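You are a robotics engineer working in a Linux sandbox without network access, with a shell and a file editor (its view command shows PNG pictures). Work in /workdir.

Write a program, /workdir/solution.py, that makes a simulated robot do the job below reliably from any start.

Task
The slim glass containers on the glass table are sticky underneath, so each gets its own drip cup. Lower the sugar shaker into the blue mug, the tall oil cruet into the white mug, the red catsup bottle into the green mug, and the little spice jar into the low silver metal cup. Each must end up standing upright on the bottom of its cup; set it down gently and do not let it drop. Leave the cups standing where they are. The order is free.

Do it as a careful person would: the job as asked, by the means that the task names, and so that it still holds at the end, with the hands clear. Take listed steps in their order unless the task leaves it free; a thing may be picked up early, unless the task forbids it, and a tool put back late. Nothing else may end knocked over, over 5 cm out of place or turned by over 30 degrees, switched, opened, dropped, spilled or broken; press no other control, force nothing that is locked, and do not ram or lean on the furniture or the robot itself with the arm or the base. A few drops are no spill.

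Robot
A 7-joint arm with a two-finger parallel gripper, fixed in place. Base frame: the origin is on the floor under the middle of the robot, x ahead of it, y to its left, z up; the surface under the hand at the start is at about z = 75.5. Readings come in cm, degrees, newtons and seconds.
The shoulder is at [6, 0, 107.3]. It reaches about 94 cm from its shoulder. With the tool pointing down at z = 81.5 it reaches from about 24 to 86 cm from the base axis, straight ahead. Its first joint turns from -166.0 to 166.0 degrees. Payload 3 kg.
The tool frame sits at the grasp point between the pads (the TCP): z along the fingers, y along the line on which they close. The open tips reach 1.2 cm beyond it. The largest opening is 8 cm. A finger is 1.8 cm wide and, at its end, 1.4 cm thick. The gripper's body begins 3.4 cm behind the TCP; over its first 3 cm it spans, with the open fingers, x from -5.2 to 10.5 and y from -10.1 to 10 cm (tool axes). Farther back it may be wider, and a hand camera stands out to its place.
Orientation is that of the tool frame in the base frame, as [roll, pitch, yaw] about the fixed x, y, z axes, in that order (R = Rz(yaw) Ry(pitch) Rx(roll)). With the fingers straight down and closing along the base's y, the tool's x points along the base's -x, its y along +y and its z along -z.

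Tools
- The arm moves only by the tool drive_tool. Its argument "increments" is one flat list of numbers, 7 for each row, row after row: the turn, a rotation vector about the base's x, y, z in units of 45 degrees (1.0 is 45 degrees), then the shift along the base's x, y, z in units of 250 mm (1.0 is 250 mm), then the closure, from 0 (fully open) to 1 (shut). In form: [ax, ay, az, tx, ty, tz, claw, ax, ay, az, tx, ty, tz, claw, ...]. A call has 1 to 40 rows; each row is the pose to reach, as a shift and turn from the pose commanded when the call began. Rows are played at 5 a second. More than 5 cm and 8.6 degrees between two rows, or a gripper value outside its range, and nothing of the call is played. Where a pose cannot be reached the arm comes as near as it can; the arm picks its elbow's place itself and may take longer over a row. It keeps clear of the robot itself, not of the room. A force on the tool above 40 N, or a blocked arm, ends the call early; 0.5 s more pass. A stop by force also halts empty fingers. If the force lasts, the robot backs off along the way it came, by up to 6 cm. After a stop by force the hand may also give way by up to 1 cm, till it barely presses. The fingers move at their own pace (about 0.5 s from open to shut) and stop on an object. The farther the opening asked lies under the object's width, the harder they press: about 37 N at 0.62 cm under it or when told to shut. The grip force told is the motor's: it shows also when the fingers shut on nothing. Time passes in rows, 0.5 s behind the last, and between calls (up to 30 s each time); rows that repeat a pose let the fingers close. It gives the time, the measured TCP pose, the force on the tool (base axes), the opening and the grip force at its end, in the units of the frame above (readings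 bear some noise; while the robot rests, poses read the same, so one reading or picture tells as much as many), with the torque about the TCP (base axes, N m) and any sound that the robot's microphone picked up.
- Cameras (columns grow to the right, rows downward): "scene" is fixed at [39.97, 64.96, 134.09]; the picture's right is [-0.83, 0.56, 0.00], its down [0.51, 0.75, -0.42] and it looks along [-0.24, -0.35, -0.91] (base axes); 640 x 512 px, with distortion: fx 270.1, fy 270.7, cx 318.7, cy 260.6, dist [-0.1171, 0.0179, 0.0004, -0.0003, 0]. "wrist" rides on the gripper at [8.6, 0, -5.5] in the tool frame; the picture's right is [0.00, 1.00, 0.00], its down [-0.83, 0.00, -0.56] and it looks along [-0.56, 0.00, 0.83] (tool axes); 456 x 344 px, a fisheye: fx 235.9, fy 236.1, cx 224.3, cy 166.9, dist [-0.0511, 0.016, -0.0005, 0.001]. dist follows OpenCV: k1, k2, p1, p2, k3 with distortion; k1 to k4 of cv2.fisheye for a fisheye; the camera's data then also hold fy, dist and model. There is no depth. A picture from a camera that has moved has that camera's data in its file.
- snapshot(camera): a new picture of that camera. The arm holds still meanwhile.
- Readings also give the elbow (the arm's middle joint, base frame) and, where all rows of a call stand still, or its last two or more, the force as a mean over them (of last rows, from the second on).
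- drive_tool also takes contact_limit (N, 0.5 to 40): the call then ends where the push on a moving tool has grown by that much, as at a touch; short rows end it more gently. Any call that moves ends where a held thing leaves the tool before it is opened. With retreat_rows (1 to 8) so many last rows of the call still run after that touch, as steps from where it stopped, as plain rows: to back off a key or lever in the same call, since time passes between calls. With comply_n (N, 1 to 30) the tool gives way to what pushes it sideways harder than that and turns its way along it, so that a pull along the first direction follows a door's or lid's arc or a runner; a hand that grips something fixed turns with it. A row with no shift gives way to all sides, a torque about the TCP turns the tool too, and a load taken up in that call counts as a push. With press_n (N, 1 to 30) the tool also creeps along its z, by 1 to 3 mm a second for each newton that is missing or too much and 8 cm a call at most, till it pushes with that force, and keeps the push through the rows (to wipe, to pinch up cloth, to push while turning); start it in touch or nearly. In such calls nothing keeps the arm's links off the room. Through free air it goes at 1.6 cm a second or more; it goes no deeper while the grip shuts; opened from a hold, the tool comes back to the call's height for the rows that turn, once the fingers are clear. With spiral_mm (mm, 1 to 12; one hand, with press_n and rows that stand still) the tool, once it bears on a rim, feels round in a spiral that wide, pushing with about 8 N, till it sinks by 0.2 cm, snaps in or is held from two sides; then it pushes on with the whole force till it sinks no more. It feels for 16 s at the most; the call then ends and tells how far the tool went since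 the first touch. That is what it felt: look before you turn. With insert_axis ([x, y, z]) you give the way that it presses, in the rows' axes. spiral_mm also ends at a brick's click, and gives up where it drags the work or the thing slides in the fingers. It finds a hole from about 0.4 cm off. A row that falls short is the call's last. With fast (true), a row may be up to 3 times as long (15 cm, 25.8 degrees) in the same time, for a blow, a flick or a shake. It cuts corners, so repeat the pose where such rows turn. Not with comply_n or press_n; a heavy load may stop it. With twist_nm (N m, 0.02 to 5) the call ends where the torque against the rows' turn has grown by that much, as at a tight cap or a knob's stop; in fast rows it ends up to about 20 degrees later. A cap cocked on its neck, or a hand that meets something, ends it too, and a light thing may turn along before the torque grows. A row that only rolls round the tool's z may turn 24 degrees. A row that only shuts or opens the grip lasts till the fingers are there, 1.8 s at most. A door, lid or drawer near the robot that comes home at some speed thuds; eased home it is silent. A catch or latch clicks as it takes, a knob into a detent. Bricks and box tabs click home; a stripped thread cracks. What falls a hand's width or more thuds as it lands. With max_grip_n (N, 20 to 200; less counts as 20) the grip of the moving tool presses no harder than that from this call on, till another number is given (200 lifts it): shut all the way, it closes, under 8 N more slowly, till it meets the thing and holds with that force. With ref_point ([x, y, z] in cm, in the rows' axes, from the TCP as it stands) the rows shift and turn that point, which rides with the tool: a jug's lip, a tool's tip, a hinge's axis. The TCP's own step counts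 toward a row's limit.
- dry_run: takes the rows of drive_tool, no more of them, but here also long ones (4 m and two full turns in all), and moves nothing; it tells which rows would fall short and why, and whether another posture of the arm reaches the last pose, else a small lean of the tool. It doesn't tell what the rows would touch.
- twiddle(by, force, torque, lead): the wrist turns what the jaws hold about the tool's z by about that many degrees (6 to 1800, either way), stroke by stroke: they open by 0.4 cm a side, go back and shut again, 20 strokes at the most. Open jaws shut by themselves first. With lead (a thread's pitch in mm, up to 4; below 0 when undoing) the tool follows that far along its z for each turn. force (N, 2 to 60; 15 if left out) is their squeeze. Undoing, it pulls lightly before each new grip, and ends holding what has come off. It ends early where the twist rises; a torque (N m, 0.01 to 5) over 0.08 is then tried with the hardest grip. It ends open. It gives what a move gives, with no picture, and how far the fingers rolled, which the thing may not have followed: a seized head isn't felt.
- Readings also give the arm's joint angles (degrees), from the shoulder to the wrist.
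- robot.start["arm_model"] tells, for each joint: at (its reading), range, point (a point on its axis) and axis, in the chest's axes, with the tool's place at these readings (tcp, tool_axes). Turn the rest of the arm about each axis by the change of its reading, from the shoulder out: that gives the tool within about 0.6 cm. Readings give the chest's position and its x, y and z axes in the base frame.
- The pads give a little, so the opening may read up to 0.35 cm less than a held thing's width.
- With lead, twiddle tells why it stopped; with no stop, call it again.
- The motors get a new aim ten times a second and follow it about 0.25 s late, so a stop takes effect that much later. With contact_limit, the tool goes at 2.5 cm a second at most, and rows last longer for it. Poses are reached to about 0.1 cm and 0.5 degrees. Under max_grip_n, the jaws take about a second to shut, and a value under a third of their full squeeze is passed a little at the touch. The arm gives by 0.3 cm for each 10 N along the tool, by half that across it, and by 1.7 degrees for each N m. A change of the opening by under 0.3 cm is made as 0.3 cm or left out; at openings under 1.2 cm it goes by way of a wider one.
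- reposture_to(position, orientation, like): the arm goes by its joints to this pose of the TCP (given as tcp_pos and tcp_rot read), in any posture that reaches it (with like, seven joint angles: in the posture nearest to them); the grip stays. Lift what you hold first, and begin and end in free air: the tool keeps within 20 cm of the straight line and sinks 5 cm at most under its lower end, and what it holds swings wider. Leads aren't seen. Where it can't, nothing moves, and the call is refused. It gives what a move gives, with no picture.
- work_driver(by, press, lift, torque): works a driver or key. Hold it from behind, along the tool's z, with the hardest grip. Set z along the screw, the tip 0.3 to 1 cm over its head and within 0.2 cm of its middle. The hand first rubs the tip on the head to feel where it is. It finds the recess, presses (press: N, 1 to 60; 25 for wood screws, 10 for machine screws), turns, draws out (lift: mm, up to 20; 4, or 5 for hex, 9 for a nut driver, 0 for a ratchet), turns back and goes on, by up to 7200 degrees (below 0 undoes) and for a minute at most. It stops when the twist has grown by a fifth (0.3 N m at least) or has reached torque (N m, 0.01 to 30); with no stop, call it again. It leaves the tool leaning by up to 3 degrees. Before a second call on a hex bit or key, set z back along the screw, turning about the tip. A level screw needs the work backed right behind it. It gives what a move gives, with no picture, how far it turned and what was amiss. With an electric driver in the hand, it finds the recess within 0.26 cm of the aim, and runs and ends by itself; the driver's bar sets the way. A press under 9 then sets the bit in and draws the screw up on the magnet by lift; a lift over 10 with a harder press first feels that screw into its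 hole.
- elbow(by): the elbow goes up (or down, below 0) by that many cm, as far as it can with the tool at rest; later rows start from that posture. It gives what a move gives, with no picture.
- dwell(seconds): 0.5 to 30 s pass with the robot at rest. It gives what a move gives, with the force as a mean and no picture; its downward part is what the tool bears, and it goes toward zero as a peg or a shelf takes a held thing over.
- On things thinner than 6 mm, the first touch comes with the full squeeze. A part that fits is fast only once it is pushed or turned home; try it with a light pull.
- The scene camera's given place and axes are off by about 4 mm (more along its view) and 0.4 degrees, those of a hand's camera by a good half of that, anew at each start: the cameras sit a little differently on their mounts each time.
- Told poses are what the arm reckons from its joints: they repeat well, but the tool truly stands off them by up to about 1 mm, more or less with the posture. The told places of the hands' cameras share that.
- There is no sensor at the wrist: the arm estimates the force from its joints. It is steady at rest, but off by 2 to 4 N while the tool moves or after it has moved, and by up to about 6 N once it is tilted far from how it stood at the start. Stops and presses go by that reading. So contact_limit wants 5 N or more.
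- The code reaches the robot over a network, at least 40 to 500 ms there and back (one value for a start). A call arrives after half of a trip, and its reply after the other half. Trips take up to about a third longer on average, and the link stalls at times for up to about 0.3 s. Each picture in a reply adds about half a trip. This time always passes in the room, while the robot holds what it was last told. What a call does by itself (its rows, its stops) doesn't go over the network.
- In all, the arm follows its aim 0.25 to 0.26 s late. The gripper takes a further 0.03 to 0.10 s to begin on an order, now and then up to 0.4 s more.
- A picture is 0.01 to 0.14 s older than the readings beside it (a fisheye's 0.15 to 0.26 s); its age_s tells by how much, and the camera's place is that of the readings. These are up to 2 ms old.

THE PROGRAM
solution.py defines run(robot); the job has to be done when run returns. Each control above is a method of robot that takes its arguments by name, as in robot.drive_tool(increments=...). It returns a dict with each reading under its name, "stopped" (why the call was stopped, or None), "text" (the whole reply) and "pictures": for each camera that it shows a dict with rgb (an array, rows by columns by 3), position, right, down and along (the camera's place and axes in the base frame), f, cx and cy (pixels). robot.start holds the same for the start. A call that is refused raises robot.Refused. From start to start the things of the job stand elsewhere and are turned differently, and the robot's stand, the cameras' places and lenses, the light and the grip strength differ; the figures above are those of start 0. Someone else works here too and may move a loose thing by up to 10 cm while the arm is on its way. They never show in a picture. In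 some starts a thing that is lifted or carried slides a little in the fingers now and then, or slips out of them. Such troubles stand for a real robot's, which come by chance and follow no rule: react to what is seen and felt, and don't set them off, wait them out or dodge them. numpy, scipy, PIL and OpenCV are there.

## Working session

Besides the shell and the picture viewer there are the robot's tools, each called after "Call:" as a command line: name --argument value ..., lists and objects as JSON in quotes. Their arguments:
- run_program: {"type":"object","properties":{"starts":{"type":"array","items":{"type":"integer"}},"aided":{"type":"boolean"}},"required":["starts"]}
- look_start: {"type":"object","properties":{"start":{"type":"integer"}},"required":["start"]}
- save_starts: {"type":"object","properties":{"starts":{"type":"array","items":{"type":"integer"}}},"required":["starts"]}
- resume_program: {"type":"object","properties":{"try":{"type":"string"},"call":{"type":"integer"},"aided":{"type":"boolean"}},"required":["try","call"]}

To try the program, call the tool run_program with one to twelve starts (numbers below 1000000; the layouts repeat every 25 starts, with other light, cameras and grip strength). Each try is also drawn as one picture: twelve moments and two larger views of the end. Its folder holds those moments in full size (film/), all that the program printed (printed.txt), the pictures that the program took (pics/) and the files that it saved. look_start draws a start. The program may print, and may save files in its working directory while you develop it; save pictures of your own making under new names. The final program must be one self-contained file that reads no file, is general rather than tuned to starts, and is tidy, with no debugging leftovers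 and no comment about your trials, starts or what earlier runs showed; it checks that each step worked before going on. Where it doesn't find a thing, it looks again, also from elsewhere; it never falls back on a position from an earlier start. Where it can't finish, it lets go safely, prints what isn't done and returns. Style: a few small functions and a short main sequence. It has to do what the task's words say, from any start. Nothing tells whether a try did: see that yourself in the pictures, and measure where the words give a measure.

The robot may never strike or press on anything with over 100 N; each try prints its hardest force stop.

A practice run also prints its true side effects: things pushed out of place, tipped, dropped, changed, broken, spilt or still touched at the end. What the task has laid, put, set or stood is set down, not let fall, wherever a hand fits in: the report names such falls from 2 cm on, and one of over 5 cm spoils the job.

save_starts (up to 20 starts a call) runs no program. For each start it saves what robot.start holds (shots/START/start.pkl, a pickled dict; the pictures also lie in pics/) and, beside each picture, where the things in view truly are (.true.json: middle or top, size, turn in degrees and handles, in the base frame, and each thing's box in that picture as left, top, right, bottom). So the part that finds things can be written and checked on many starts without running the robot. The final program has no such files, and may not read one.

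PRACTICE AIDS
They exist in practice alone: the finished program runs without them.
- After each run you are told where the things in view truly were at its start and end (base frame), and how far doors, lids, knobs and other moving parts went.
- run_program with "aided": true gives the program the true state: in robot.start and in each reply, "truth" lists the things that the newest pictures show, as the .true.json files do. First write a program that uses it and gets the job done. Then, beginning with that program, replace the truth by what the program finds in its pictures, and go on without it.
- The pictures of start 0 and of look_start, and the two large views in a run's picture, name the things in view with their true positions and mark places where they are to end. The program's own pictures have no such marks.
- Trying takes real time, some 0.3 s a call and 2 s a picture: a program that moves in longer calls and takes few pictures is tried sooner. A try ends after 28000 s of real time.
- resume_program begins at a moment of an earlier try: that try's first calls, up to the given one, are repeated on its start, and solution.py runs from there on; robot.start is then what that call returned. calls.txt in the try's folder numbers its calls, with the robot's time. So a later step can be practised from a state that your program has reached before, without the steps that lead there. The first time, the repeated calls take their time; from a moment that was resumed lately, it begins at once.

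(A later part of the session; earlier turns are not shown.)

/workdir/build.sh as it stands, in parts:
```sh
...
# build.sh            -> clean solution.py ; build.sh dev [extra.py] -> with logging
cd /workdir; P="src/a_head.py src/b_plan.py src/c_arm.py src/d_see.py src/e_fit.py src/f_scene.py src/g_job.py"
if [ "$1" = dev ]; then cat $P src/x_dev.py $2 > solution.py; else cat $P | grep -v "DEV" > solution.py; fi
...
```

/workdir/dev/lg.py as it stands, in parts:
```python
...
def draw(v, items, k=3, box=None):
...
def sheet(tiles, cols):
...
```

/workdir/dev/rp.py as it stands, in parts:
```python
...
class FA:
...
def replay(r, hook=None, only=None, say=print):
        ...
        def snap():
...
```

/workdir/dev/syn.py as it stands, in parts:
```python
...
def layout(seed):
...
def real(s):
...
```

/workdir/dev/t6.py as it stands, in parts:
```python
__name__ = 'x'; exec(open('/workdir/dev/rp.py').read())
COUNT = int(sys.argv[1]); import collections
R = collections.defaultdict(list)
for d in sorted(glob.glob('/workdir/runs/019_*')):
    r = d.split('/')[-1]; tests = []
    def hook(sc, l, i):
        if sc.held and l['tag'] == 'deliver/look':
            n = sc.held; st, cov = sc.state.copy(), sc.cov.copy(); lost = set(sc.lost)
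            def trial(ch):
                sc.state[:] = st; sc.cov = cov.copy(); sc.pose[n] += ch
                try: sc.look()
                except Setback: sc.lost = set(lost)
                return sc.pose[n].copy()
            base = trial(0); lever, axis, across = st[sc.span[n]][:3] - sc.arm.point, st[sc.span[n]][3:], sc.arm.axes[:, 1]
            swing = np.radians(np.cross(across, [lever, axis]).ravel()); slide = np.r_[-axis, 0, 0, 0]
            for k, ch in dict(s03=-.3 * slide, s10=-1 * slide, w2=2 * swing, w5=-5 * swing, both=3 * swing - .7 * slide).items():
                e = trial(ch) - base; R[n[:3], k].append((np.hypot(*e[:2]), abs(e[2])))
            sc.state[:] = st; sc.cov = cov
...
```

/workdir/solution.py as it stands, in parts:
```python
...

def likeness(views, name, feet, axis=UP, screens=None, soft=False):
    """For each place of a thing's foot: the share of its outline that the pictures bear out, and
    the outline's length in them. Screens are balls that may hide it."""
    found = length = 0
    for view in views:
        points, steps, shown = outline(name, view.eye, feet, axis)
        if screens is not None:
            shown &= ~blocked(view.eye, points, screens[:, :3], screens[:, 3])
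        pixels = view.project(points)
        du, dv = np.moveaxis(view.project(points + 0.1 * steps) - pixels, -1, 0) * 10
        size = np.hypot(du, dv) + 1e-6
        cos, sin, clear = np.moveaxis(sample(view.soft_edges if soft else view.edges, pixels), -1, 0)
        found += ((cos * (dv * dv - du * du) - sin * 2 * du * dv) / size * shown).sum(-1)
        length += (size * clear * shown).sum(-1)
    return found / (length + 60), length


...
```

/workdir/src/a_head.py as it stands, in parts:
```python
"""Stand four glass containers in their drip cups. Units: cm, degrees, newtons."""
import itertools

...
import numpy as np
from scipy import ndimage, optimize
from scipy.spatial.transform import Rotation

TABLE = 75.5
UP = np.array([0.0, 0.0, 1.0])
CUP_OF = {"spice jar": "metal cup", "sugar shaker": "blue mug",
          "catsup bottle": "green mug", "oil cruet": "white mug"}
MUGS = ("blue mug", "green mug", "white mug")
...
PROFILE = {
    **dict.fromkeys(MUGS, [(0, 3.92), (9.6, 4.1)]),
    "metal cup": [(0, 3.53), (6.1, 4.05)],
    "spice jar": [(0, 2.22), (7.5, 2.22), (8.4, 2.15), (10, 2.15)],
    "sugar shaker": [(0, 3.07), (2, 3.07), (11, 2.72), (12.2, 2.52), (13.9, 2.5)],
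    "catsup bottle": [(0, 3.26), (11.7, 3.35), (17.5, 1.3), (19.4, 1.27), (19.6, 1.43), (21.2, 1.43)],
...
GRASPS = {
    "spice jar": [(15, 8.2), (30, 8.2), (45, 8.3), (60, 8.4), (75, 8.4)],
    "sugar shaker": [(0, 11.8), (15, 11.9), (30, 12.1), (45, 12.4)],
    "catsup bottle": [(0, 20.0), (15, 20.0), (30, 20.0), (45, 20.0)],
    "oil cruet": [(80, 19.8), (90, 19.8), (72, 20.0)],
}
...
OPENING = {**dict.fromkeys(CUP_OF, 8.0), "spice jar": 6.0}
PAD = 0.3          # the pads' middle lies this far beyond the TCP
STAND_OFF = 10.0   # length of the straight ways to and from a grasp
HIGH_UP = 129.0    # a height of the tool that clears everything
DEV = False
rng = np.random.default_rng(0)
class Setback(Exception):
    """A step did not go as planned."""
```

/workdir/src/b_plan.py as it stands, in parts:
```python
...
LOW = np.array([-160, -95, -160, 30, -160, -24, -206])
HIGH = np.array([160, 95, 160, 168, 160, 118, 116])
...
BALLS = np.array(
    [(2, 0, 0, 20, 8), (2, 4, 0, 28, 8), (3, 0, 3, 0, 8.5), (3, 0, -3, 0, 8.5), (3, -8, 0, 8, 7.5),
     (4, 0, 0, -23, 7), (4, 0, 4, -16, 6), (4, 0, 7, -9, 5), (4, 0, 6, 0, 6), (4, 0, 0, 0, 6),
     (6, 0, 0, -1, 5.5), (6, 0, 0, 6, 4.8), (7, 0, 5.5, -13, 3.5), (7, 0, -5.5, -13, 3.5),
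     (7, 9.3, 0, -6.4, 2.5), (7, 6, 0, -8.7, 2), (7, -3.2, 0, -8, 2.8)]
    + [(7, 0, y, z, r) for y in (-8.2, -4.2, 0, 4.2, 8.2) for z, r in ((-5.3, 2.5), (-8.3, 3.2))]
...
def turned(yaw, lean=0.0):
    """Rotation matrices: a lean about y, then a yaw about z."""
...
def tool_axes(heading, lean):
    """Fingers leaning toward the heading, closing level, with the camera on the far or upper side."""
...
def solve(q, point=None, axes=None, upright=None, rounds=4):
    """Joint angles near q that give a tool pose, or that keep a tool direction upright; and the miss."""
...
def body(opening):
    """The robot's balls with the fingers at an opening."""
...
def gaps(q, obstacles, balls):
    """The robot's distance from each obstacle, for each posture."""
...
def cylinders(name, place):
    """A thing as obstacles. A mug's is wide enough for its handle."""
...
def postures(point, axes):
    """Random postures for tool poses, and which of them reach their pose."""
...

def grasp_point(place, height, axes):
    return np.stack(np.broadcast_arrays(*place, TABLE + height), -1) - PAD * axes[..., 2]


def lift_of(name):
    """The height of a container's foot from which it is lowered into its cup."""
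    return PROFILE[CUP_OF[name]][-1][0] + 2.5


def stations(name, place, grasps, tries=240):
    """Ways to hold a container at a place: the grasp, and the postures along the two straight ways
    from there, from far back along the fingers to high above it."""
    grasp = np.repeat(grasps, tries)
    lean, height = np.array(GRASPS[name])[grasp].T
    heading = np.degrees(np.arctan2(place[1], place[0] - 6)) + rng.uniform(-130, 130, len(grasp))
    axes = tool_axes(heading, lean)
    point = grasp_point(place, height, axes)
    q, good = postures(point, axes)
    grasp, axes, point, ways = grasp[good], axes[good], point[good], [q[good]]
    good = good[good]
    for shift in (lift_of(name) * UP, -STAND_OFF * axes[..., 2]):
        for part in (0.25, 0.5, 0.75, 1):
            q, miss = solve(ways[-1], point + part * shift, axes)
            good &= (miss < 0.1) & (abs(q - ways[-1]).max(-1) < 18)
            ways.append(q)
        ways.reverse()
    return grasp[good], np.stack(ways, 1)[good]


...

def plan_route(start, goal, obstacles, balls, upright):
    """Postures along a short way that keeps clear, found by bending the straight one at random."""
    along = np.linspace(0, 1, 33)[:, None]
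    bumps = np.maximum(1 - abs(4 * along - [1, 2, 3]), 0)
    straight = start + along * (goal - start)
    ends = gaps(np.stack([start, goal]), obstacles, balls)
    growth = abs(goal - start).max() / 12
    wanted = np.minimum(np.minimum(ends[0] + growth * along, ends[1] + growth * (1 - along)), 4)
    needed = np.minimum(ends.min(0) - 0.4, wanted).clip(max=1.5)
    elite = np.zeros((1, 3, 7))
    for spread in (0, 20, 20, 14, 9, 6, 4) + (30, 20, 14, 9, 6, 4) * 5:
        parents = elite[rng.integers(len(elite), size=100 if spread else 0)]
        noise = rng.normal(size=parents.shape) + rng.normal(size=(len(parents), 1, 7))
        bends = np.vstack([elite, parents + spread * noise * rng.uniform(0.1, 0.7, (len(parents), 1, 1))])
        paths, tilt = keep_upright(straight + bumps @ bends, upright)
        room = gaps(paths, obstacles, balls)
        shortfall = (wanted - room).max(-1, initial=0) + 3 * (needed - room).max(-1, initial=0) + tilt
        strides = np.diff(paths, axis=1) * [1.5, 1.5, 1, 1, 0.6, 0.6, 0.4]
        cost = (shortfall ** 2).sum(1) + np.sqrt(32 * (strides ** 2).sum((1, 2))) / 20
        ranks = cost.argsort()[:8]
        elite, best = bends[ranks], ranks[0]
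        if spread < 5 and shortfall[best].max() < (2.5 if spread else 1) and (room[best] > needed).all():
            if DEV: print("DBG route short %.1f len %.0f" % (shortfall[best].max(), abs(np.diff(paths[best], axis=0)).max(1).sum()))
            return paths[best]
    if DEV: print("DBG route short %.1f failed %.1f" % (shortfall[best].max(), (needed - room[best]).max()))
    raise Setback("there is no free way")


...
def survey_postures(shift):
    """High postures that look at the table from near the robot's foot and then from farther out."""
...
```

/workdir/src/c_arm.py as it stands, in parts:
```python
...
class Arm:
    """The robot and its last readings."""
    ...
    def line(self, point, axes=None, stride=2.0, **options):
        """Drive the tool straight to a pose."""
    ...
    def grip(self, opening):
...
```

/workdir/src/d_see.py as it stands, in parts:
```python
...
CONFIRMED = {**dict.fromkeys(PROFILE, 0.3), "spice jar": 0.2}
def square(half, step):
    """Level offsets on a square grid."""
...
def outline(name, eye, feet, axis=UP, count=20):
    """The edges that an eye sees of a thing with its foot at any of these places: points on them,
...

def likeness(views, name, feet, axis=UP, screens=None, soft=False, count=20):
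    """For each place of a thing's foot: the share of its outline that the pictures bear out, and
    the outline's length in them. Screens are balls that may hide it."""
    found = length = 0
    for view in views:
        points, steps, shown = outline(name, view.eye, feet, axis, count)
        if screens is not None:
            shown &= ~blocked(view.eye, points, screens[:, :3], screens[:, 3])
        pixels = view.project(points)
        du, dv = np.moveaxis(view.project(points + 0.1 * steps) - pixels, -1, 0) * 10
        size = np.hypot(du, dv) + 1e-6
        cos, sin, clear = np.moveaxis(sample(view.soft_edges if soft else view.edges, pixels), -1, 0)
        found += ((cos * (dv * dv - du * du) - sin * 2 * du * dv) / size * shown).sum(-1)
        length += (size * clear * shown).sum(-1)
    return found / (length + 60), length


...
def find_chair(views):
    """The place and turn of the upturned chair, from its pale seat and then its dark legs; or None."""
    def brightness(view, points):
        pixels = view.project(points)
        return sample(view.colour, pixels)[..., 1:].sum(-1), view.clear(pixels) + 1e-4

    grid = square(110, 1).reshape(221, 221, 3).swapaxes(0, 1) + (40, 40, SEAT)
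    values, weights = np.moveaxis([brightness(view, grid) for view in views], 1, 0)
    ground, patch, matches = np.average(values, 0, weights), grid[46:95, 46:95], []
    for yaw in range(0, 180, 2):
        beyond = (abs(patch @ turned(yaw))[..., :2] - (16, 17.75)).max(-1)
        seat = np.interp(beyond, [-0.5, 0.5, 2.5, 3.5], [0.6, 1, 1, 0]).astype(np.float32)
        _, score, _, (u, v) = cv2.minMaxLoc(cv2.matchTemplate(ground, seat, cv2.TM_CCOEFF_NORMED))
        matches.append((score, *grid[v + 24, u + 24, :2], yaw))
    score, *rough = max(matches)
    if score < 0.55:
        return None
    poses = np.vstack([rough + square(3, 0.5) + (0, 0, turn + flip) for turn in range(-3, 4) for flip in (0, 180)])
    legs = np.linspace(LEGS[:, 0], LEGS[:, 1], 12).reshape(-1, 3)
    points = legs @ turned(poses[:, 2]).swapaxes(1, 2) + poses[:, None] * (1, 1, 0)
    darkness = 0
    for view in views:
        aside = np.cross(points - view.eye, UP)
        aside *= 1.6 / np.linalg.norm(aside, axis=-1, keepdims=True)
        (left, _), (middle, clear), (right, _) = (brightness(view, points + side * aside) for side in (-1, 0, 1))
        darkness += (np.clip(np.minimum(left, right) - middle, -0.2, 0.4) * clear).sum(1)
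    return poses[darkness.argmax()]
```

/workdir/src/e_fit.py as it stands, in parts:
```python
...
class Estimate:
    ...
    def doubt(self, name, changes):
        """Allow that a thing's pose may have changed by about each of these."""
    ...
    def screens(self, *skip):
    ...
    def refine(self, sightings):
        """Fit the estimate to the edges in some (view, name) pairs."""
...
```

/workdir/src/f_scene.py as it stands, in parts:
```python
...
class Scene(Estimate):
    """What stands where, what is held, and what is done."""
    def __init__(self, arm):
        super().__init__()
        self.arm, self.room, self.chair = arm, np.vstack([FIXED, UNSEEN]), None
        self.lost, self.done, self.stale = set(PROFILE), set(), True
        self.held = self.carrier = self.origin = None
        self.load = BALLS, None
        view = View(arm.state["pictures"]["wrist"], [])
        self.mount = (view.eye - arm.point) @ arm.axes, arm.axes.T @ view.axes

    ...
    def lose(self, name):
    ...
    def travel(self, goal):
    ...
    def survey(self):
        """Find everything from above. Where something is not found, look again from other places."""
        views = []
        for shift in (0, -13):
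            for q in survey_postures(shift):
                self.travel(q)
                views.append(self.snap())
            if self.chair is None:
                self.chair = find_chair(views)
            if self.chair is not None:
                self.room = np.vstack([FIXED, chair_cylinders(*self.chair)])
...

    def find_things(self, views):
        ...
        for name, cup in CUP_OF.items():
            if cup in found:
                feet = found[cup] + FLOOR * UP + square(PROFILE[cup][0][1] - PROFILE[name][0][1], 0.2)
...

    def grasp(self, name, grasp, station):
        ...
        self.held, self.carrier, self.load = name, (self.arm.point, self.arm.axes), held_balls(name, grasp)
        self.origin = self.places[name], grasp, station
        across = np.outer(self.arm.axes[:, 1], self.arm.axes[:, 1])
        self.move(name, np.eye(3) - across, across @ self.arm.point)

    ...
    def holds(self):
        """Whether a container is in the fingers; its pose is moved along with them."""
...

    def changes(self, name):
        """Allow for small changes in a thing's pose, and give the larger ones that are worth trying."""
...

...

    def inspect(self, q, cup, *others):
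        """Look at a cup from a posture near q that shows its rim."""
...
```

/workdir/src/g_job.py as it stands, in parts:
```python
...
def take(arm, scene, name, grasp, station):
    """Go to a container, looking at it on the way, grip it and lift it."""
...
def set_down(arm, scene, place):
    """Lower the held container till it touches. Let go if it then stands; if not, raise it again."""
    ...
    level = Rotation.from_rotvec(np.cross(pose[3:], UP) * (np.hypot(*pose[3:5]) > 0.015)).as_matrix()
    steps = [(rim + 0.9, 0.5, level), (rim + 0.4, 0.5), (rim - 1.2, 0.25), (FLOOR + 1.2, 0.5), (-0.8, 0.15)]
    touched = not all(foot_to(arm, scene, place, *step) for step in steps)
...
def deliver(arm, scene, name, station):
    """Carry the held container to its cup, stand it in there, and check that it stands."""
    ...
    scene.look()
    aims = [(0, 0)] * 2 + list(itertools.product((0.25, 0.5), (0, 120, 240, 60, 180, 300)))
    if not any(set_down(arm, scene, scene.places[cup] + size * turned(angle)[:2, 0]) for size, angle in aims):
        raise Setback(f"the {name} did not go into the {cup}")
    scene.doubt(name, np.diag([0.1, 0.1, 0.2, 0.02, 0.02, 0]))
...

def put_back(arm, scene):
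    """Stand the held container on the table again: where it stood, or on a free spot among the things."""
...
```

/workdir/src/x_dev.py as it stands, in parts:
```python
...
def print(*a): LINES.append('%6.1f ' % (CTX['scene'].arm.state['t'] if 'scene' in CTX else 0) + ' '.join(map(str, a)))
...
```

```bash
cd /workdir; cat > dev/t7.py <<'EOF'
__name__ = 'x'; exec(open('/workdir/dev/rp.py').read())
COUNT = 40; import collections
R = collections.defaultdict(list); A = np.arange(-6, 6.1, 1); B = np.arange(-1.5, 1.51, .1)
for d in sorted(glob.glob('/workdir/runs/019_*')):
    r = d.split('/')[-1]
    def hook(sc, l, i):
        if sc.held and l['tag'] in ('deliver/look', 'deliver/inspect/look'):
            n = sc.held; P = sc.pose[n]; lever, axis, across = P[:3] - sc.arm.point, P[3:], sc.arm.axes[:, 1]
            swing = np.radians(np.cross(across, [lever, axis]).ravel()); slide = np.r_[-axis, 0, 0, 0]
            poses = np.array([P + a * swing + b * slide for a in A for b in B])
            s = likeness([sc.snap()], n, poses[:, :3], poses[:, 3:], sc.screens(n), count=COUNT)[0].reshape(len(A), -1)
            R[n].append(s)
    replay(r, hook, say=lambda *a: 0)
for n, v in R.items():
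    v = np.array(v); m = v.max(2); base = v[:, 6, 14:17].max(1)[:, None]
    print(n, len(v)); print(' swing med', np.median(m - base, 0)); print(' swing max', (m - base).max(0))
    print(' slide med', np.median(v[:, 6, ::3] - base, 0)); print(' slide max', (v[:, 6, ::3] - base).max(0))
EOF
python dev/t7.py
```

```text
catsup bottle 24
 swing med [-0.21 -0.19 -0.14 -0.1  -0.09 -0.06  0.   -0.09 -0.1  -0.14 -0.2  -0.22 -0.23]
 swing max [-0.02 -0.02  0.    0.02  0.01  0.01  0.01  0.    0.    0.03  0.04 -0.03 -0.05]
 slide med [-0.27 -0.29 -0.31 -0.29 -0.22  0.   -0.22 -0.24 -0.26 -0.29 -0.25]
 slide max [-0.18 -0.13 -0.02 -0.07 -0.07  0.    0.   -0.16 -0.18 -0.18 -0.14]
sugar shaker 26
 swing med [-0.29 -0.29 -0.24 -0.19 -0.12 -0.03  0.   -0.06 -0.15 -0.18 -0.22 -0.24 -0.23]
 swing max [ 0.24  0.15  0.05  0.05  0.06  0.08  0.04  0.01  0.09  0.09  0.06  0.01 -0.01]
 slide med [-0.2  -0.29 -0.31 -0.28 -0.19  0.   -0.27 -0.33 -0.36 -0.37 -0.29]
 slide max [ 0.02 -0.1  -0.12 -0.06  0.    0.   -0.07 -0.19 -0.16 -0.2  -0.16]
spice jar 24
 swing med [-0.14 -0.16 -0.14 -0.13 -0.09 -0.03  0.   -0.01 -0.07 -0.13 -0.19 -0.25 -0.28]
 swing max [-0.02  0.06  0.1   0.11  0.08  0.09  0.08  0.05  0.09  0.07  0.04  0.04  0.04]
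 slide med [-0.25 -0.29 -0.29 -0.26 -0.2  -0.02 -0.18 -0.24 -0.25 -0.24 -0.16]
 slide max [-0.16 -0.13 -0.1  -0.08  0.01  0.    0.08 -0.13 -0.14 -0.09 -0.07]
oil cruet 24
 swing med [-0.07 -0.05 -0.03 -0.04 -0.    0.02  0.   -0.01 -0.09 -0.16 -0.21 -0.21 -0.22]
 swing max [0.29 0.31 0.29 0.28 0.25 0.24 0.17 0.2  0.26 0.32 0.23 0.2  0.17]
 slide med [-0.34 -0.34 -0.38 -0.37 -0.26  0.   -0.29 -0.32 -0.37 -0.33 -0.29]
 slide max [-0.1  -0.21 -0.03  0.06  0.17  0.    0.13  0.12  0.1   0.15  0.1 ]
```

```bash
cd /workdir; cat > dev/t8.py <<'EOF'
__name__ = 'x'; exec(open('/workdir/dev/rp.py').read())
COUNT = 40; A = np.arange(-8, 8.1, 1); B = np.arange(-1.5, 1.51, .1); tiles = []
for d in sorted(glob.glob('/workdir/runs/019_*')):
    r = d.split('/')[-1]
    def hook(sc, l, i):
        if sc.held and l['tag'] in ('deliver/look', 'deliver/inspect/look'):
            n = sc.held; P = sc.pose[n]; lever, axis, across = P[:3] - sc.arm.point, P[3:], sc.arm.axes[:, 1]
            swing = np.radians(np.cross(across, [lever, axis]).ravel()); slide = np.r_[-axis, 0, 0, 0]
            poses = np.array([P + a * swing + b * slide for a in A for b in B]); v = sc.snap()
            s = likeness([v], n, poses[:, :3], poses[:, 3:], sc.screens(n), count=COUNT)[0].reshape(len(A), -1)
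            base = s[8, 14:17].max(); k = s.argmax()
            if s.max() - base > .1:
                print(r, l['t'], l['tag'], n, 'base %.2f best %.2f' % (base, s.max()), A[k // len(B)], B[k % len(B)].round(1), l['opening'])
                tiles.append(draw(v, [(n, P, (255, 0, 255)), (n, poses[k], (0, 255, 0))], 3, (140, 10, 310, 330)))
    replay(r, hook, say=lambda *a: 0)
sheet(tiles[:8], 4)
EOF
python dev/t8.py
```

```text
019_start123446 137.0 deliver/look oil cruet base 0.31 best 0.48 -7.0 0.0 2.64
019_start234562 105.3 deliver/inspect/look oil cruet base 0.11 best 0.50 -8.0 -0.3 2.65
019_start234562 110.4 deliver/look oil cruet base 0.33 best 0.56 -7.0 -0.2 2.65
019_start40000 148.9 deliver/inspect/look oil cruet base 0.49 best 0.72 -1.0 0.1 2.74
019_start50005 208.5 deliver/inspect/look spice jar base 0.38 best 0.49 -3.0 0.0 4.43
019_start50005 253.6 deliver/inspect/look oil cruet base 0.34 best 0.45 -3.0 0.2 2.67
019_start567816 134.5 deliver/inspect/look sugar shaker base 0.43 best 0.67 -6.0 0.0 5.08
019_start60017 389.5 deliver/look oil cruet base 0.39 best 0.54 -8.0 -0.5 2.69
```

View /workdir/dev/o.png

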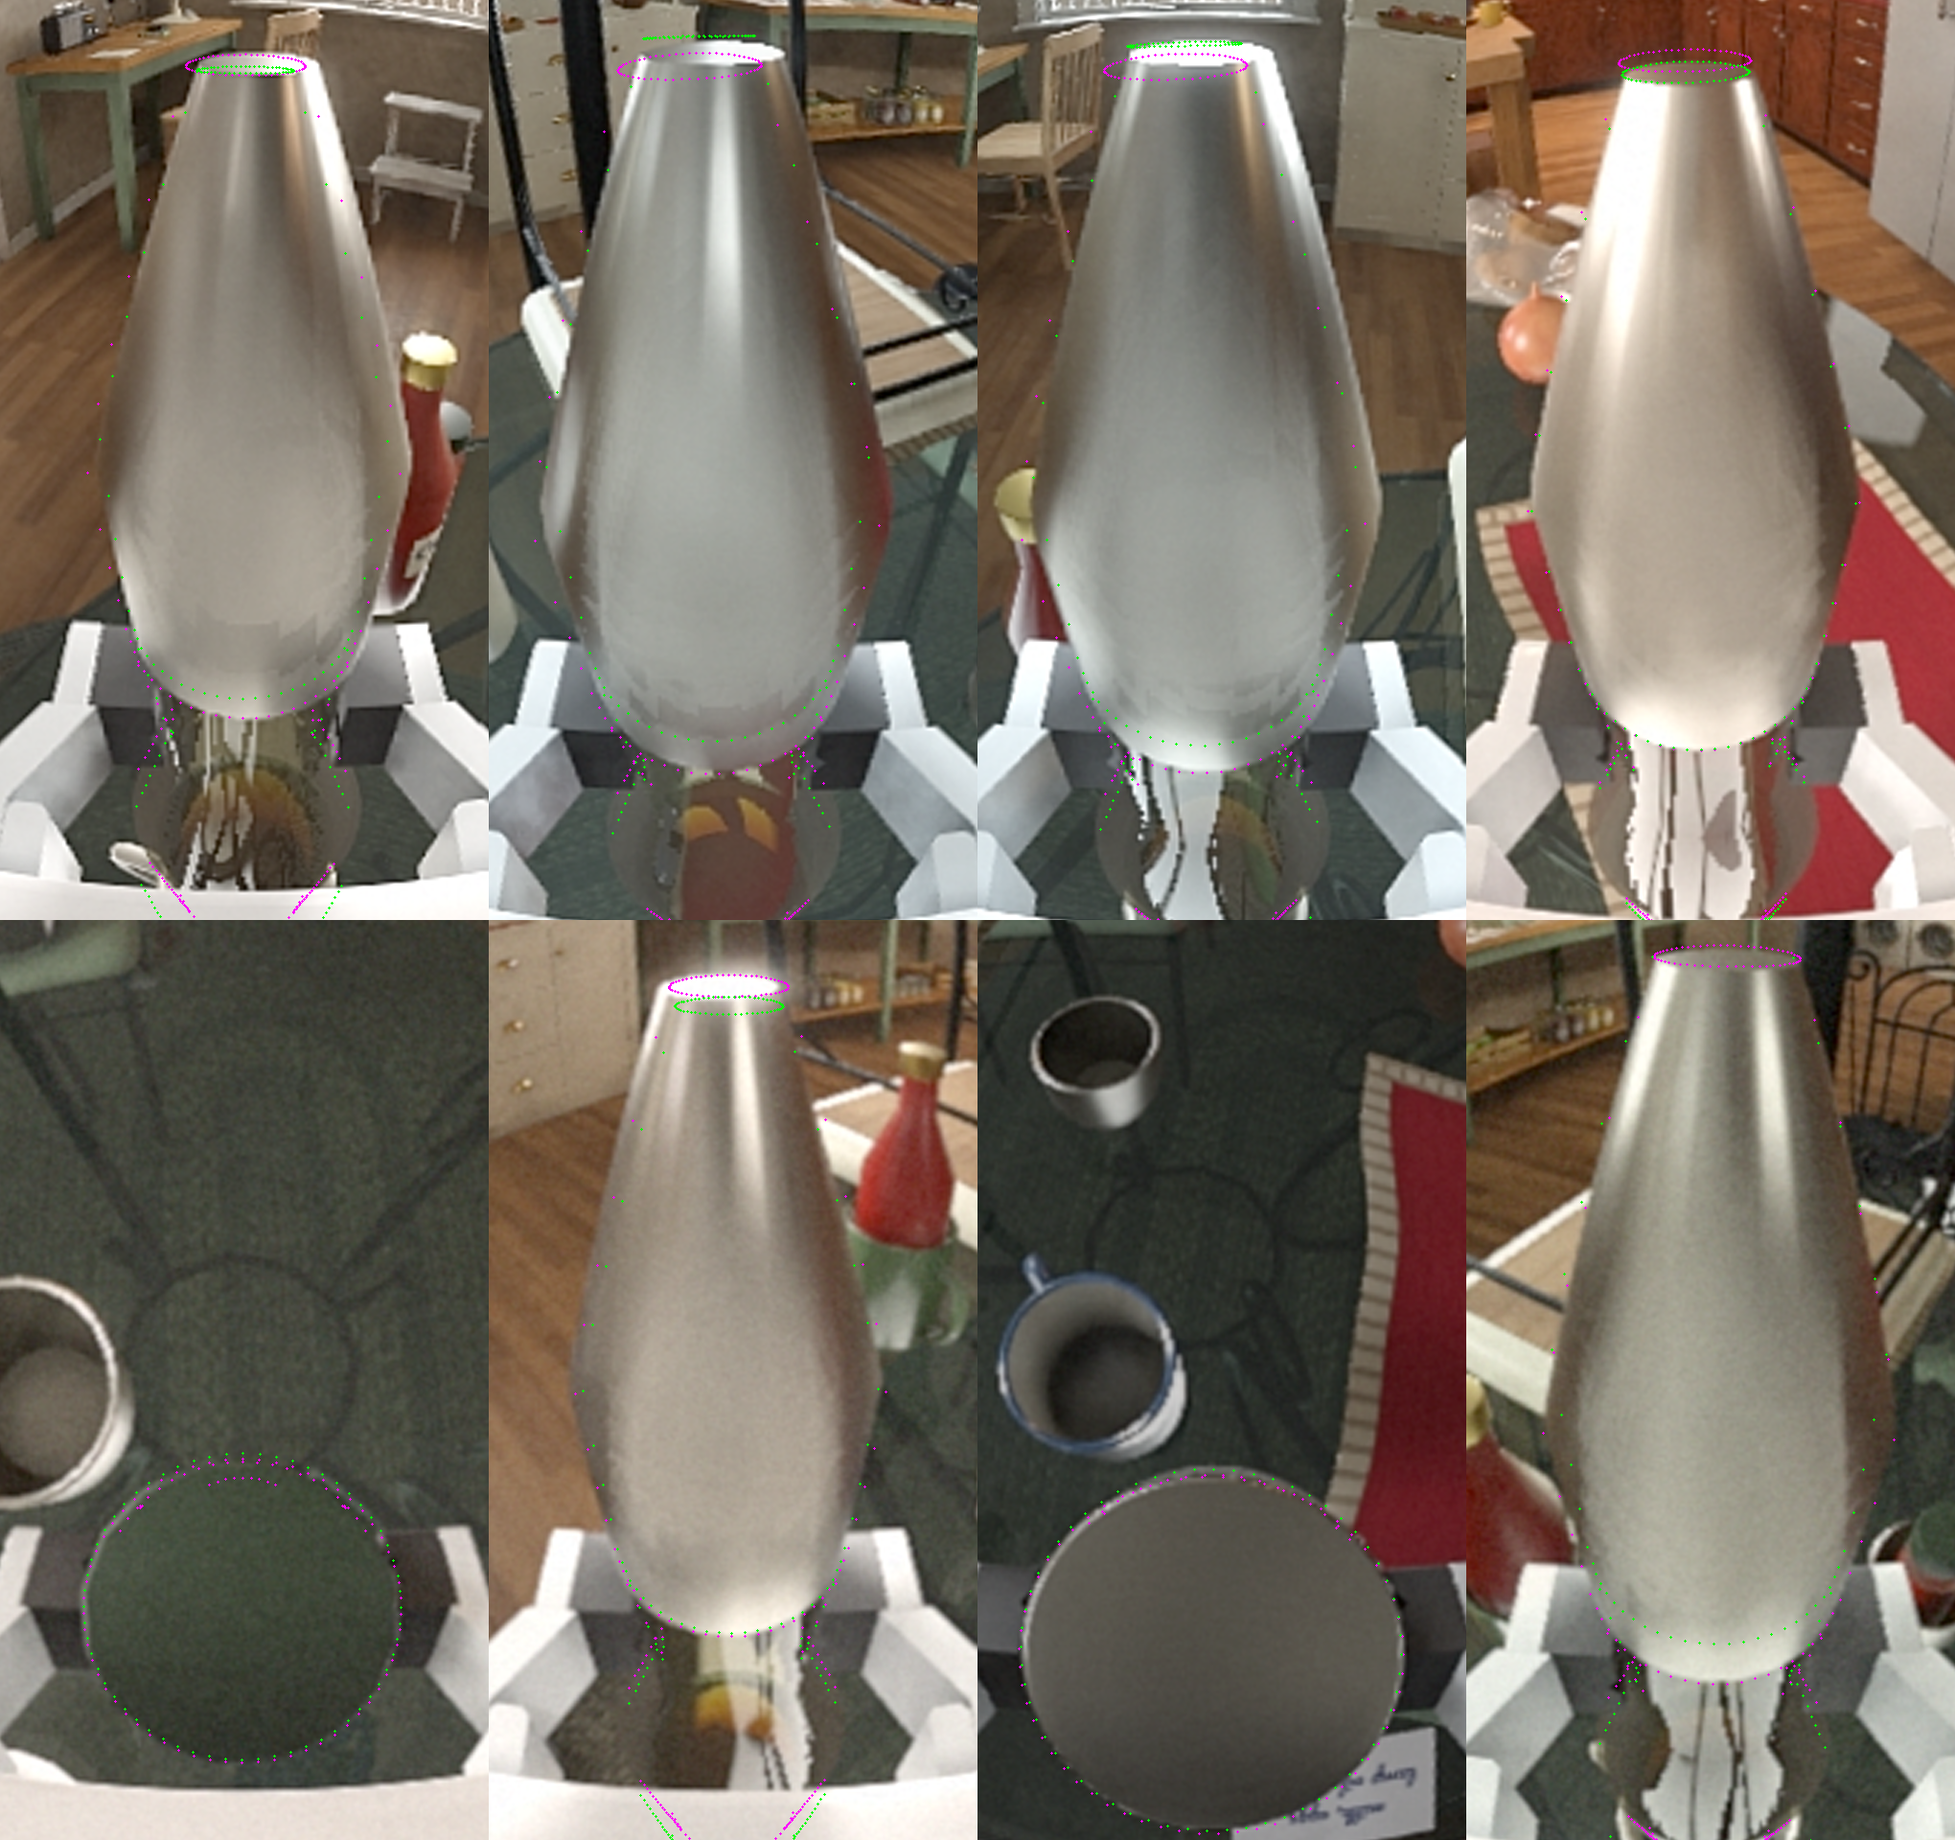

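```bash
cd /workdir; python - <<'EOF'
def sub(f, old, new):
    s = open('src/' + f).read(); assert s.count(old) >= 1, (f, old); open('src/' + f, 'w').write(s.replace(old, new))
def between(f, a, b, new):
    s = open('src/' + f).read(); i = s.index(a); j = s.index(b, i) if b else len(s); open('src/' + f, 'w').write(s[:i] + new + s[j:])
sub('d_see.py', 'screens=None, soft=False, count=20):', 'screens=None, soft=False):')
sub('d_see.py', 'outline(name, view.eye, feet, axis, count)', 'outline(name, view.eye, feet, axis)')
between('f_scene.py', '    def changes(self', '    def inspect(', '''    def shifts(self, name):
        """Allow for small changes in a thing's pose, and give the shifts that are worth trying."""
        if name != self.held:
            self.doubt(name, 0.05 * np.eye(6)[:2])
            return square(0.6, 0.2)
        lever, axis, across = self.pose[name][:3] - self.arm.point, self.pose[name][3:], self.arm.axes[:, 1]
        aside = np.cross(across, axis)
        swing, sway = (np.radians(np.cross(hinge, [lever, axis]).ravel()) for hinge in (across, aside))
        slide, creep = np.array([axis, aside]) @ np.eye(6)[:3]
        self.doubt(name, np.array([0.4 * swing, 0.2 * sway, 0.3 * slide, 0.05 * creep]))
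        return np.arange(-3, 0.5, 0.1)[:, None] * axis

    def look(self, *wanted):
        """Check in a new picture that things are where they were, and refine their poses."""
        view, lost, seen = self.snap(), set(self.lost), []
        self.holds()
        for name in [name for name in PROFILE if name not in self.lost and name not in self.done]:
            pose, shifts = self.pose[name], self.shifts(name)
            scores, lengths = likeness([view], name, pose[:3] + shifts, pose[3:], self.screens(name))
            sizes = np.linalg.norm(shifts, axis=1)
            best = (scores - 0.1 * sizes.clip(max=1)).argmax()
            if DEV and (name in wanted or name == self.held or (lengths.min() > 200 and scores[best] < 0.4)): print("DBG see", name, "%.2f %.0f" % (scores[best], lengths[best]), shifts[best] if sizes[best] > .25 else "")
            gone = name != self.held and lengths.min() > 200 and scores[best] < 0.6 * CONFIRMED[name]
            if scores[best] > CONFIRMED[name]:
                seen.append((view, name))
                if name in (self.held, *wanted) and sizes[best] > 0.25:
                    pose[:3] += shifts[best]
                    self.doubt(name, shifts[best, None] @ np.eye(6)[:3])
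            elif gone or name in wanted:
                self.lose(name)
        if self.lost - lost:
            raise Setback(f"the {' and the '.join(self.lost - lost)} cannot be seen where expected")
        if seen:
            self.refine(seen)

''')
sub('f_scene.py', '''        views = []
        for shift in (0, -13):''', '''        views = []
        self.arm.grip(8)
        self.load = BALLS, None
        for shift in (0, -13):''')
between('b_plan.py', 'def stations(', 'def plan_route(', '''def stations(name, place, grasps, obstacles):
    """Ways to hold a container at a place: for each the grasp, the postures along the two straight ways
    from there (from far back along the fingers to high above it), and the room that they leave."""
    grasp = np.repeat(grasps, 600 if name == "spice jar" else 240)
    lean, height = np.array(GRASPS[name])[grasp].T
    heading = np.degrees(np.arctan2(place[1], place[0] - 6)) + rng.uniform(-130, 130, len(grasp))
    axes = tool_axes(heading, lean)
    point = np.stack(np.broadcast_arrays(*place, TABLE + height), -1) - PAD * axes[..., 2]
    q, good = postures(point, axes)
    grasp, axes, point, ways, good = grasp[good], axes[good], point[good], [q[good]], good[good]
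    for shift in (lift_of(name) * UP, -STAND_OFF * axes[..., 2]):
        for part in (0.25, 0.5, 0.75, 1):
            q, miss = solve(ways[-1], point + part * shift, axes)
            good &= (miss < 0.1) & (abs(q - ways[-1]).max(-1) < 18)
            ways.append(q)
        ways.reverse()
    ways = np.stack(ways, 1)
    ease = np.minimum(ways - LOW, HIGH - ways).min((1, 2)) / 4 + 1.5
    room = np.minimum(gaps(ways, obstacles, body(OPENING[name])).min((1, 2), initial=4), ease)
    good &= room > TIGHTEST
    return grasp[good], ways[good], room[good]


def plan_job(places, fixed, todo):
    """The first step of the order that leaves the most room, with no needless turning: a container,
    its grasp, and its stations at the table and at its cup. The grasp is None if there is no way."""
    options = {}
    for name, end in [(name, end) for name in todo for end in (name, CUP_OF[name])]:
        standing = np.vstack([fixed] + [cylinders(n, places[n]) for n in places if n not in [*todo, end]])
        grasp, ways, room = stations(name, places[end], range(len(GRASPS[name])), standing)
        # The room that each other container leaves, before and after it has gone into its cup.
        others = {other: [gaps(ways, cylinders(other, places[spot]), body(OPENING[name])).min((1, 2))
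                          for spot in (other, CUP_OF[other])] for other in todo if other != name}
        options[end] = grasp, ways, room, others

    @functools.cache
    def best_step(name, done):
        (grasp, picks, _, _), (grasp2, puts, _, _) = ends = options[name], options[CUP_OF[name]]
        pick_room, put_room = (np.min([room] + [others[n][n in done] for n in others], 0) for *_, room, others in ends)
        possible = (grasp[:, None] == grasp2) & (pick_room[:, None] > TIGHTEST) & (put_room > TIGHTEST)
        if not possible.any():
            return 1e6, (name, None, None, None)
        i, j = np.nonzero(possible)
        cost = (np.exp(2 - pick_room[i]) + np.exp(2 - put_room[j]) + 0.15 * grasp[i]
                + np.linalg.norm(picks[i, -1] - puts[j, -1], axis=-1) / 250)
        i, j = i[cost.argmin()], j[cost.argmin()]
        if DEV: GAPS[name, done] = name[:3], GRASPS[name][grasp[i]][0], round(float(min(pick_room[i], put_room[j])), 1)
        return cost.min(), (name, grasp[i], picks[i], puts[j])

    if DEV: GAPS = {}
    orders = [[best_step(name, frozenset(order[:k])) for k, name in enumerate(order)]
              for order in itertools.permutations(todo)]
    if DEV: o = [s[0] for _, s in min(orders, key=lambda steps: steps[0][0] / 100 + sum(cost for cost, _ in steps))]; print("DBG plan", [GAPS.get((n, frozenset(o[:k]))) for k, n in enumerate(o)])
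    return min(orders, key=lambda steps: steps[0][0] / 100 + sum(cost for cost, _ in steps))[0][1]


''')
between('b_plan.py', 'def grasp_point(', 'def lift_of(', '')
sub('a_head.py', 'import itertools', 'import functools\nimport itertools')
sub('a_head.py', 'from scipy import ndimage, optimize\n', '')
sub('a_head.py', 'HIGH_UP = ', 'TIGHTEST = -0.6    # the least gap to plan with; the robot and the obstacles are modelled a little large\nHIGH_UP = ')
sub('g_job.py', '(-0.8, 0.15)]', '(-1.5, 0.15)]')
sub('g_job.py', '''    aims = [(0, 0)] * 2 + list(itertools.product((0.25, 0.5), (0, 120, 240, 60, 180, 300)))
    if not any(set_down(arm, scene, scene.places[cup] + size * turned(angle)[:2, 0]) for size, angle in aims):
''', '''    aims = np.vstack([np.zeros((2, 2)), 0.35 * turned([0, 120, 240, 60, 180, 300])[:, :2, 0]])
    if not any(set_down(arm, scene, scene.places[cup] + aim) for aim in aims):
''')
between('g_job.py', 'def put_back(', None, '''def free_spot(scene, name, grasp):
    """A place among the things where a container can be set down, and a station for it; or None."""
    obstacles, places = scene.obstacles(), list(scene.places.values())
    for place in rng.dirichlet(np.full(len(places), 0.3), 200) @ places:
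        if (np.hypot(*(obstacles[1:, :2] - place).T) - obstacles[1:, 2]).min() > 5:
            _, ways, room = stations(name, place, [grasp], obstacles)
            if room.max(initial=0) > 1.5:
                return place, ways[room.argmax()]
    return None


def put_back(arm, scene):
    """Stand the held container on the table again: where it stood or, failing that, on a free spot."""
    scene.look()
    name, (place, station) = scene.held, scene.origin
    if name:
        scene.origin = free_spot(scene, name, scene.grip) or scene.origin
        scene.travel(station[-1])
        scene.look()
        if not set_down(arm, scene, place):
            raise Setback(f"the {name} could not be put back there")


def deliver_next(arm, scene, tries):
    """Take one more container to its cup. False if none is left to try."""
    if scene.stale:
        scene.survey()
    known = {name: place for name, place in scene.places.items() if name not in scene.lost}
    todo = [name for name, cup in CUP_OF.items()
            if name in known and cup in known and name not in scene.done and tries[name] < 4]
    if not todo:
        return False
    name, grasp, pick, put = plan_job(known, scene.obstacles(*known), todo)
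    tries[name] += 1
    if grasp is None:
        scene.lose(name)
        raise Setback(f"there is no room to take the {name} to its cup")
    take(arm, scene, name, grasp, pick)
    deliver(arm, scene, name, put)
    scene.stale = bool(scene.lost)
    return True


def run(robot):
    arm = Arm(robot)
    scene, tries = Scene(arm), dict.fromkeys(CUP_OF, 0)
    arm.line(arm.point * (1, 1, 0) + HIGH_UP * UP, stride=4.5)
    for _ in range(30):
        try:
            if scene.holds():
                put_back(arm, scene)
            if not deliver_next(arm, scene, tries):
                scene.travel(min(survey_postures(0), key=lambda q: np.linalg.norm(q - arm.q)))
                break
        except Setback as setback:
            print(f"Setback: {setback}.")
    for name, cup in CUP_OF.items():
        print(f"The {name} {'stands' if name in scene.done else 'is NOT'} in the {cup}.")
''')
sub('f_scene.py', 'self.origin = self.places[name], grasp, station', 'self.grip, self.origin = grasp, (self.places[name], station)')
sub('f_scene.py', 'self.held = self.carrier = self.origin = None', 'self.held = self.grip = self.carrier = self.origin = None')
sub('d_see.py', '''    if score < 0.55:''', '''    if DEV: print("DBG chair %.2f" % score)
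    if score < 0.55:''')
EOF
./build.sh dev; export OMP_NUM_THREADS=1; (python dev/fake2.py 4 39 &  for s in 27 61 70 87 110 126 129 133 137; do python dev/syn.py $s $((s+1)) | tail -1; done; wait); grep -c . /tmp/log.txt; grep "tap" /tmp/log.txt | head
```

```text
1002 solution.py
27 [('cat', 0, 4.0), ('oil', 80, 2.3), ('spi', 30, -0.3), ('sug', 0, 4.0)] [ 28. -15.] reach 85
61 [('sug', 0, 4.0), None, ('oil', 80, 4.0), ('cat', 30, 3.3)] [ 34. -15.] reach 78
70 [('cat', 0, 3.8), ('spi', 45, -0.4), ('oil', 80, 3.7), ('sug', 15, 2.7)] [ 37. -16.] reach 90
87 [('cat', 0, 4.0), ('sug', 30, 4.0), ('oil', 80, 3.8), None] [29.  3.] reach 90
 touches 0 wall 18
4 t 30  incup ['0.08', '0.11', '0.14', '0.15']
110 [('sug', 0, 4.0), ('oil', 80, 4.0), ('cat', 30, 2.9), None] [31. -7.] reach 88
126 [('sug', 0, 4.0), ('oil', 80, 4.0), ('cat', 15, 3.4), None] [ 31. -16.] reach 79
129 [('cat', 0, 3.6), ('oil', 80, 3.3), ('sug', 0, 4.0), None] [30. -9.] reach 90
133 [('cat', 0, 4.0), ('spi', 45, -0.3), ('oil', 80, 3.2), ('sug', 0, 3.9)] [ 27. -16.] reach 88
137 [('oil', 80, 4.0), None, ('sug', 30, 2.0), ('cat', 45, 3.9)] [ 35. -12.] reach 90
 touches 0 wall 17
39 t 29  incup ['0.09', '0.18', '0.17', '0.14']
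26
```

```bash
cd /workdir; tail -12 /tmp/log.txt | cut -c1-200
```

```text
  28.4 DBG found catsup bottle [25.  47.8] 0.29
  28.4 DBG found spice jar [17.8 63.4] 0.22
  28.4 DBG in cup spice jar 0.09
  28.4 DBG in cup sugar shaker 0.18
  28.4 DBG in cup catsup bottle 0.17
  28.4 DBG in cup oil cruet 0.14
  28.4 DBG route short 0.0 len 0
  29.3 The spice jar stands in the metal cup.
  29.3 The sugar shaker stands in the blue mug.
  29.3 The catsup bottle stands in the green mug.
  29.3 The oil cruet stands in the white mug.
  29.3 places {'blue ': array([62.67, 53.28, 75.5 ,  0.  , -0.  ]), 'green': array([31.05, 65.14, 75.5 ,  0.  ,  0.  ]), 'white': array([43.97, 57.58, 75.5 ,  0.  ,  0.  ]), 'metal': array([54.2 , 73.
```

```bash
cd /workdir; python - <<'EOF'
def sub(f, old, new):
    s = open(f).read(); assert s.count(old) >= 1, (f, old); open(f, 'w').write(s.replace(old, new))
sub('src/f_scene.py', "            if cup in found:", "            if cup in found and name in self.handled:")
sub('src/f_scene.py', "self.lost, self.done, self.stale = set(PROFILE), set(), True", "self.lost, self.handled, self.done, self.stale = set(PROFILE), set(), set(), True")
sub('src/f_scene.py', "        across = np.outer(", "        self.handled.add(name)\n        across = np.outer(")
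EOF
cat > dev/tight3.py <<'EOF'
import sys; args = sys.argv[1:]; sys.argv = sys.argv[:1]; __name__ = 'x'
exec(open('/workdir/dev/syn.py').read()); print = builtins.print
B = body(6); TIGHTEST = -20
for a in args:
    pl, room, p = real(int(a[1:])) if a[0] == 'r' else layout(int(a)); print(a, {k: tuple(int(x) for x in p[k].round(0)) for k in p})
    obs = np.vstack([room] + [cylinders(n, pl[n]) for n in MUGS]); O = ['sugar shaker', 'catsup bottle', 'oil cruet']
    S = {e: stations('spice jar', pl[e], range(5), obs) for e in ('spice jar', 'metal cup')}
    for done in itertools.product((0, 1), repeat=3):
        o2 = np.vstack([cylinders(n, pl[CUP_OF[n] if d else n]) for n, d in zip(O, done)]); out = []
        for e, (g, w, r) in S.items():
            r = np.minimum(r, gaps(w, o2, B).min((1, 2))); out.append(np.array([r[g == k].max(initial=-9.9) for k in range(5)]).round(1))
        print('   ', done, *out)
EOF
OMP_NUM_THREADS=1 python dev/tight3.py 137 126 61 87 r14 r4
```

```text
137 {'shaker': (40, -62), 'jar': (-1, -45), 'cruet': (18, -51), 'catsup': (7, -44), 'tin': (35, -12), 'blue': (43, -22), 'white': (22, -35), 'green': (11, -25)}
    (0, 0, 0) [1.3 1.4 2.2 4.  2.9] [-9.9 -9.9 -1.2 -2.1 -2.4]
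    (0, 0, 1) [1.3 1.4 2.2 4.  2.9] [-9.9 -9.9 -3.  -3.  -2.2]
    (0, 1, 0) [4.  4.  4.  4.  2.9] [-9.9 -9.9 -1.2 -2.1 -2.4]
    (0, 1, 1) [4. 4. 4. 4. 4.] [-9.9 -9.9 -3.7 -3.  -2.2]
    (1, 0, 0) [1.3 1.4 2.2 4.  2.9] [-9.9 -9.9 -2.2 -3.7 -3.8]
    (1, 0, 1) [1.3 1.4 2.2 4.  2.9] [-9.9 -9.9 -3.  -3.6 -3.7]
    (1, 1, 0) [4.  4.  4.  4.  2.9] [-9.9 -9.9 -2.2 -3.7 -3.8]
    (1, 1, 1) [4. 4. 4. 4. 4.] [-9.9 -9.9 -3.7 -3.6 -3.7]
126 {'shaker': (29, -61), 'jar': (-2, -29), 'cruet': (10, -54), 'catsup': (7, -44), 'tin': (31, -16), 'blue': (41, -47), 'white': (25, -37), 'green': (10, -34)}
    (0, 0, 0) [-9.9 -9.9 -1.9 -1.6 -3.9] [2.2 2.4 2.3 2.3 2.2]
    (0, 0, 1) [-9.9 -9.9 -2.2 -3.8 -4.9] [2.2 2.3 2.3 2.3 2.2]
    (0, 1, 0) [-9.9 -9.9 -3.4 -4.  -4.5] [2.2 2.4 2.3 2.3 2.2]
    (0, 1, 1) [-9.9 -9.9 -3.4 -3.2 -2.7] [2.2 2.3 2.3 2.3 2.2]
    (1, 0, 0) [-9.9 -9.9 -1.9 -1.6 -3.9] [2.2 2.4 2.3 2.3 2.2]
    (1, 0, 1) [-9.9 -9.9 -2.2 -3.8 -4.9] [2.2 2.3 2.3 2.3 2.2]
    (1, 1, 0) [-9.9 -9.9 -3.4 -4.  -4.5] [2.2 2.4 2.3 2.3 2.2]
    (1, 1, 1) [-9.9 -9.9 -3.4 -3.2 -2.7] [2.2 2.3 2.3 2.3 2.2]
61 {'shaker': (30, -61), 'jar': (-5, -32), 'cruet': (15, -51), 'catsup': (7, -44), 'tin': (34, -15), 'blue': (48, -29), 'white': (24, -39), 'green': (7, -33)}
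    (0, 0, 0) [-9.9 -9.9 -3.1 -2.6 -4.3] [ 2.7  2.8  2.4  2.1 -0.1]
    (0, 0, 1) [-9.9 -9.9 -2.6 -3.  -4.9] [ 2.5  2.8  2.4  2.1 -0.1]
    (0, 1, 0) [-9.9 -9.9 -3.3 -2.7 -3.3] [ 2.7  2.8  2.4  2.1 -0.1]
    (0, 1, 1) [-9.9 -9.9 -3.3 -2.7 -2.3] [ 2.5  2.8  2.4  2.1 -0.1]
    (1, 0, 0) [-9.9 -9.9 -3.1 -2.6 -4.3] [ 2.7  2.4  2.4  1.8 -0.1]
    (1, 0, 1) [-9.9 -9.9 -2.6 -3.  -4.9] [ 2.5  2.4  2.4  1.8 -0.1]
    (1, 1, 0) [-9.9 -9.9 -3.3 -2.7 -3.3] [ 2.7  2.4  2.4  1.8 -0.1]
    (1, 1, 1) [-9.9 -9.9 -3.3 -2.7 -2.3] [ 2.5  2.4  2.4  1.8 -0.1]
87 {'shaker': (37, -60), 'jar': (-6, -39), 'cruet': (26, -51), 'catsup': (7, -44), 'tin': (29, 3), 'blue': (42, -37), 'white': (42, -19), 'green': (8, -28)}
    (0, 0, 0) [4.  4.  4.  4.  3.9] [-9.9 -9.9 -4.6 -4.9 -5.1]
    (0, 0, 1) [4.  4.  4.  4.  3.9] [-9.9 -9.9 -0.8 -2.  -3.3]
    (0, 1, 0) [4. 4. 4. 4. 4.] [-9.9 -9.9 -4.6 -4.9 -5.1]
    (0, 1, 1) [4. 4. 4. 4. 4.] [-9.9 -9.9 -0.8 -2.  -3.3]
    (1, 0, 0) [4.  4.  4.  4.  3.9] [-9.9 -9.9 -4.6 -4.9 -5.1]
    (1, 0, 1) [4.  4.  4.  4.  3.9] [-9.9 -9.9 -0.8 -2.  -3.3]
    (1, 1, 0) [4. 4. 4. 4. 4.] [-9.9 -9.9 -4.6 -4.9 -5.1]
    (1, 1, 1) [4. 4. 4. 4. 4.] [-9.9 -9.9 -0.8 -2.  -3.3]
r14 {'shaker': (16, -56), 'jar': (0, -28), 'cruet': (19, -44), 'catsup': (7, -44), 'tin': (36, -19), 'blue': (45, -38), 'white': (26, -34), 'green': (13, -27)}
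    (0, 0, 0) [1.7 1.7 2.2 1.7 2.6] [-9.9 -0.1 -0.7  0.9 -1.2]
    (0, 0, 1) [1.7 1.7 2.2 1.7 2.6] [-9.9 -2.3 -2.6 -0.3 -2. ]
    (0, 1, 0) [1.7 2.6 3.  2.7 3.3] [-9.9 -0.3 -0.8  0.9 -1.2]
    (0, 1, 1) [1.7 2.6 3.  2.7 3.3] [-9.9 -2.7 -2.6 -0.3 -2. ]
    (1, 0, 0) [1.7 1.7 2.2 1.7 2.6] [-9.9 -0.1 -0.7 -0.2 -2.4]
    (1, 0, 1) [1.7 1.7 2.2 1.7 2.6] [-9.9 -2.3 -2.6 -1.1 -3.8]
    (1, 1, 0) [1.7 2.6 3.  2.7 3.3] [-9.9 -0.3 -0.8 -0.2 -2.4]
    (1, 1, 1) [1.7 2.6 3.  2.7 3.3] [-9.9 -2.7 -2.6 -1.1 -3.8]
r4 {'shaker': (23, -61), 'jar': (-4, -38), 'cruet': (10, -53), 'catsup': (7, -44), 'tin': (28, -17), 'blue': (41, -39), 'white': (26, -27), 'green': (10, -30)}
    (0, 0, 0) [2.9 2.9 2.8 2.6 2.3] [ 0.4  0.3 -0.1 -0.9 -1.3]
    (0, 0, 1) [2.9 2.9 2.8 2.6 2.3] [-2.6 -1.2 -1.2 -1.1 -1.3]
    (0, 1, 0) [3.3 3.4 3.4 3.2 3. ] [ 0.4  0.3 -0.1 -0.9 -1.3]
    (0, 1, 1) [3.6 3.6 3.6 3.6 3.4] [-2.6 -1.2 -1.2 -1.1 -1.3]
    (1, 0, 0) [2.9 2.9 2.8 2.6 2.3] [ 0.4  0.3 -0.1 -0.9 -1.3]
    (1, 0, 1) [2.9 2.9 2.8 2.6 2.3] [-2.6 -1.2 -1.2 -1.1 -1.3]
    (1, 1, 0) [3.3 3.4 3.4 3.2 3. ] [ 0.4  0.3 -0.1 -0.9 -1.3]
    (1, 1, 1) [3.6 3.6 3.6 3.6 3.4] [-2.6 -1.2 -1.2 -1.1 -1.3]
```

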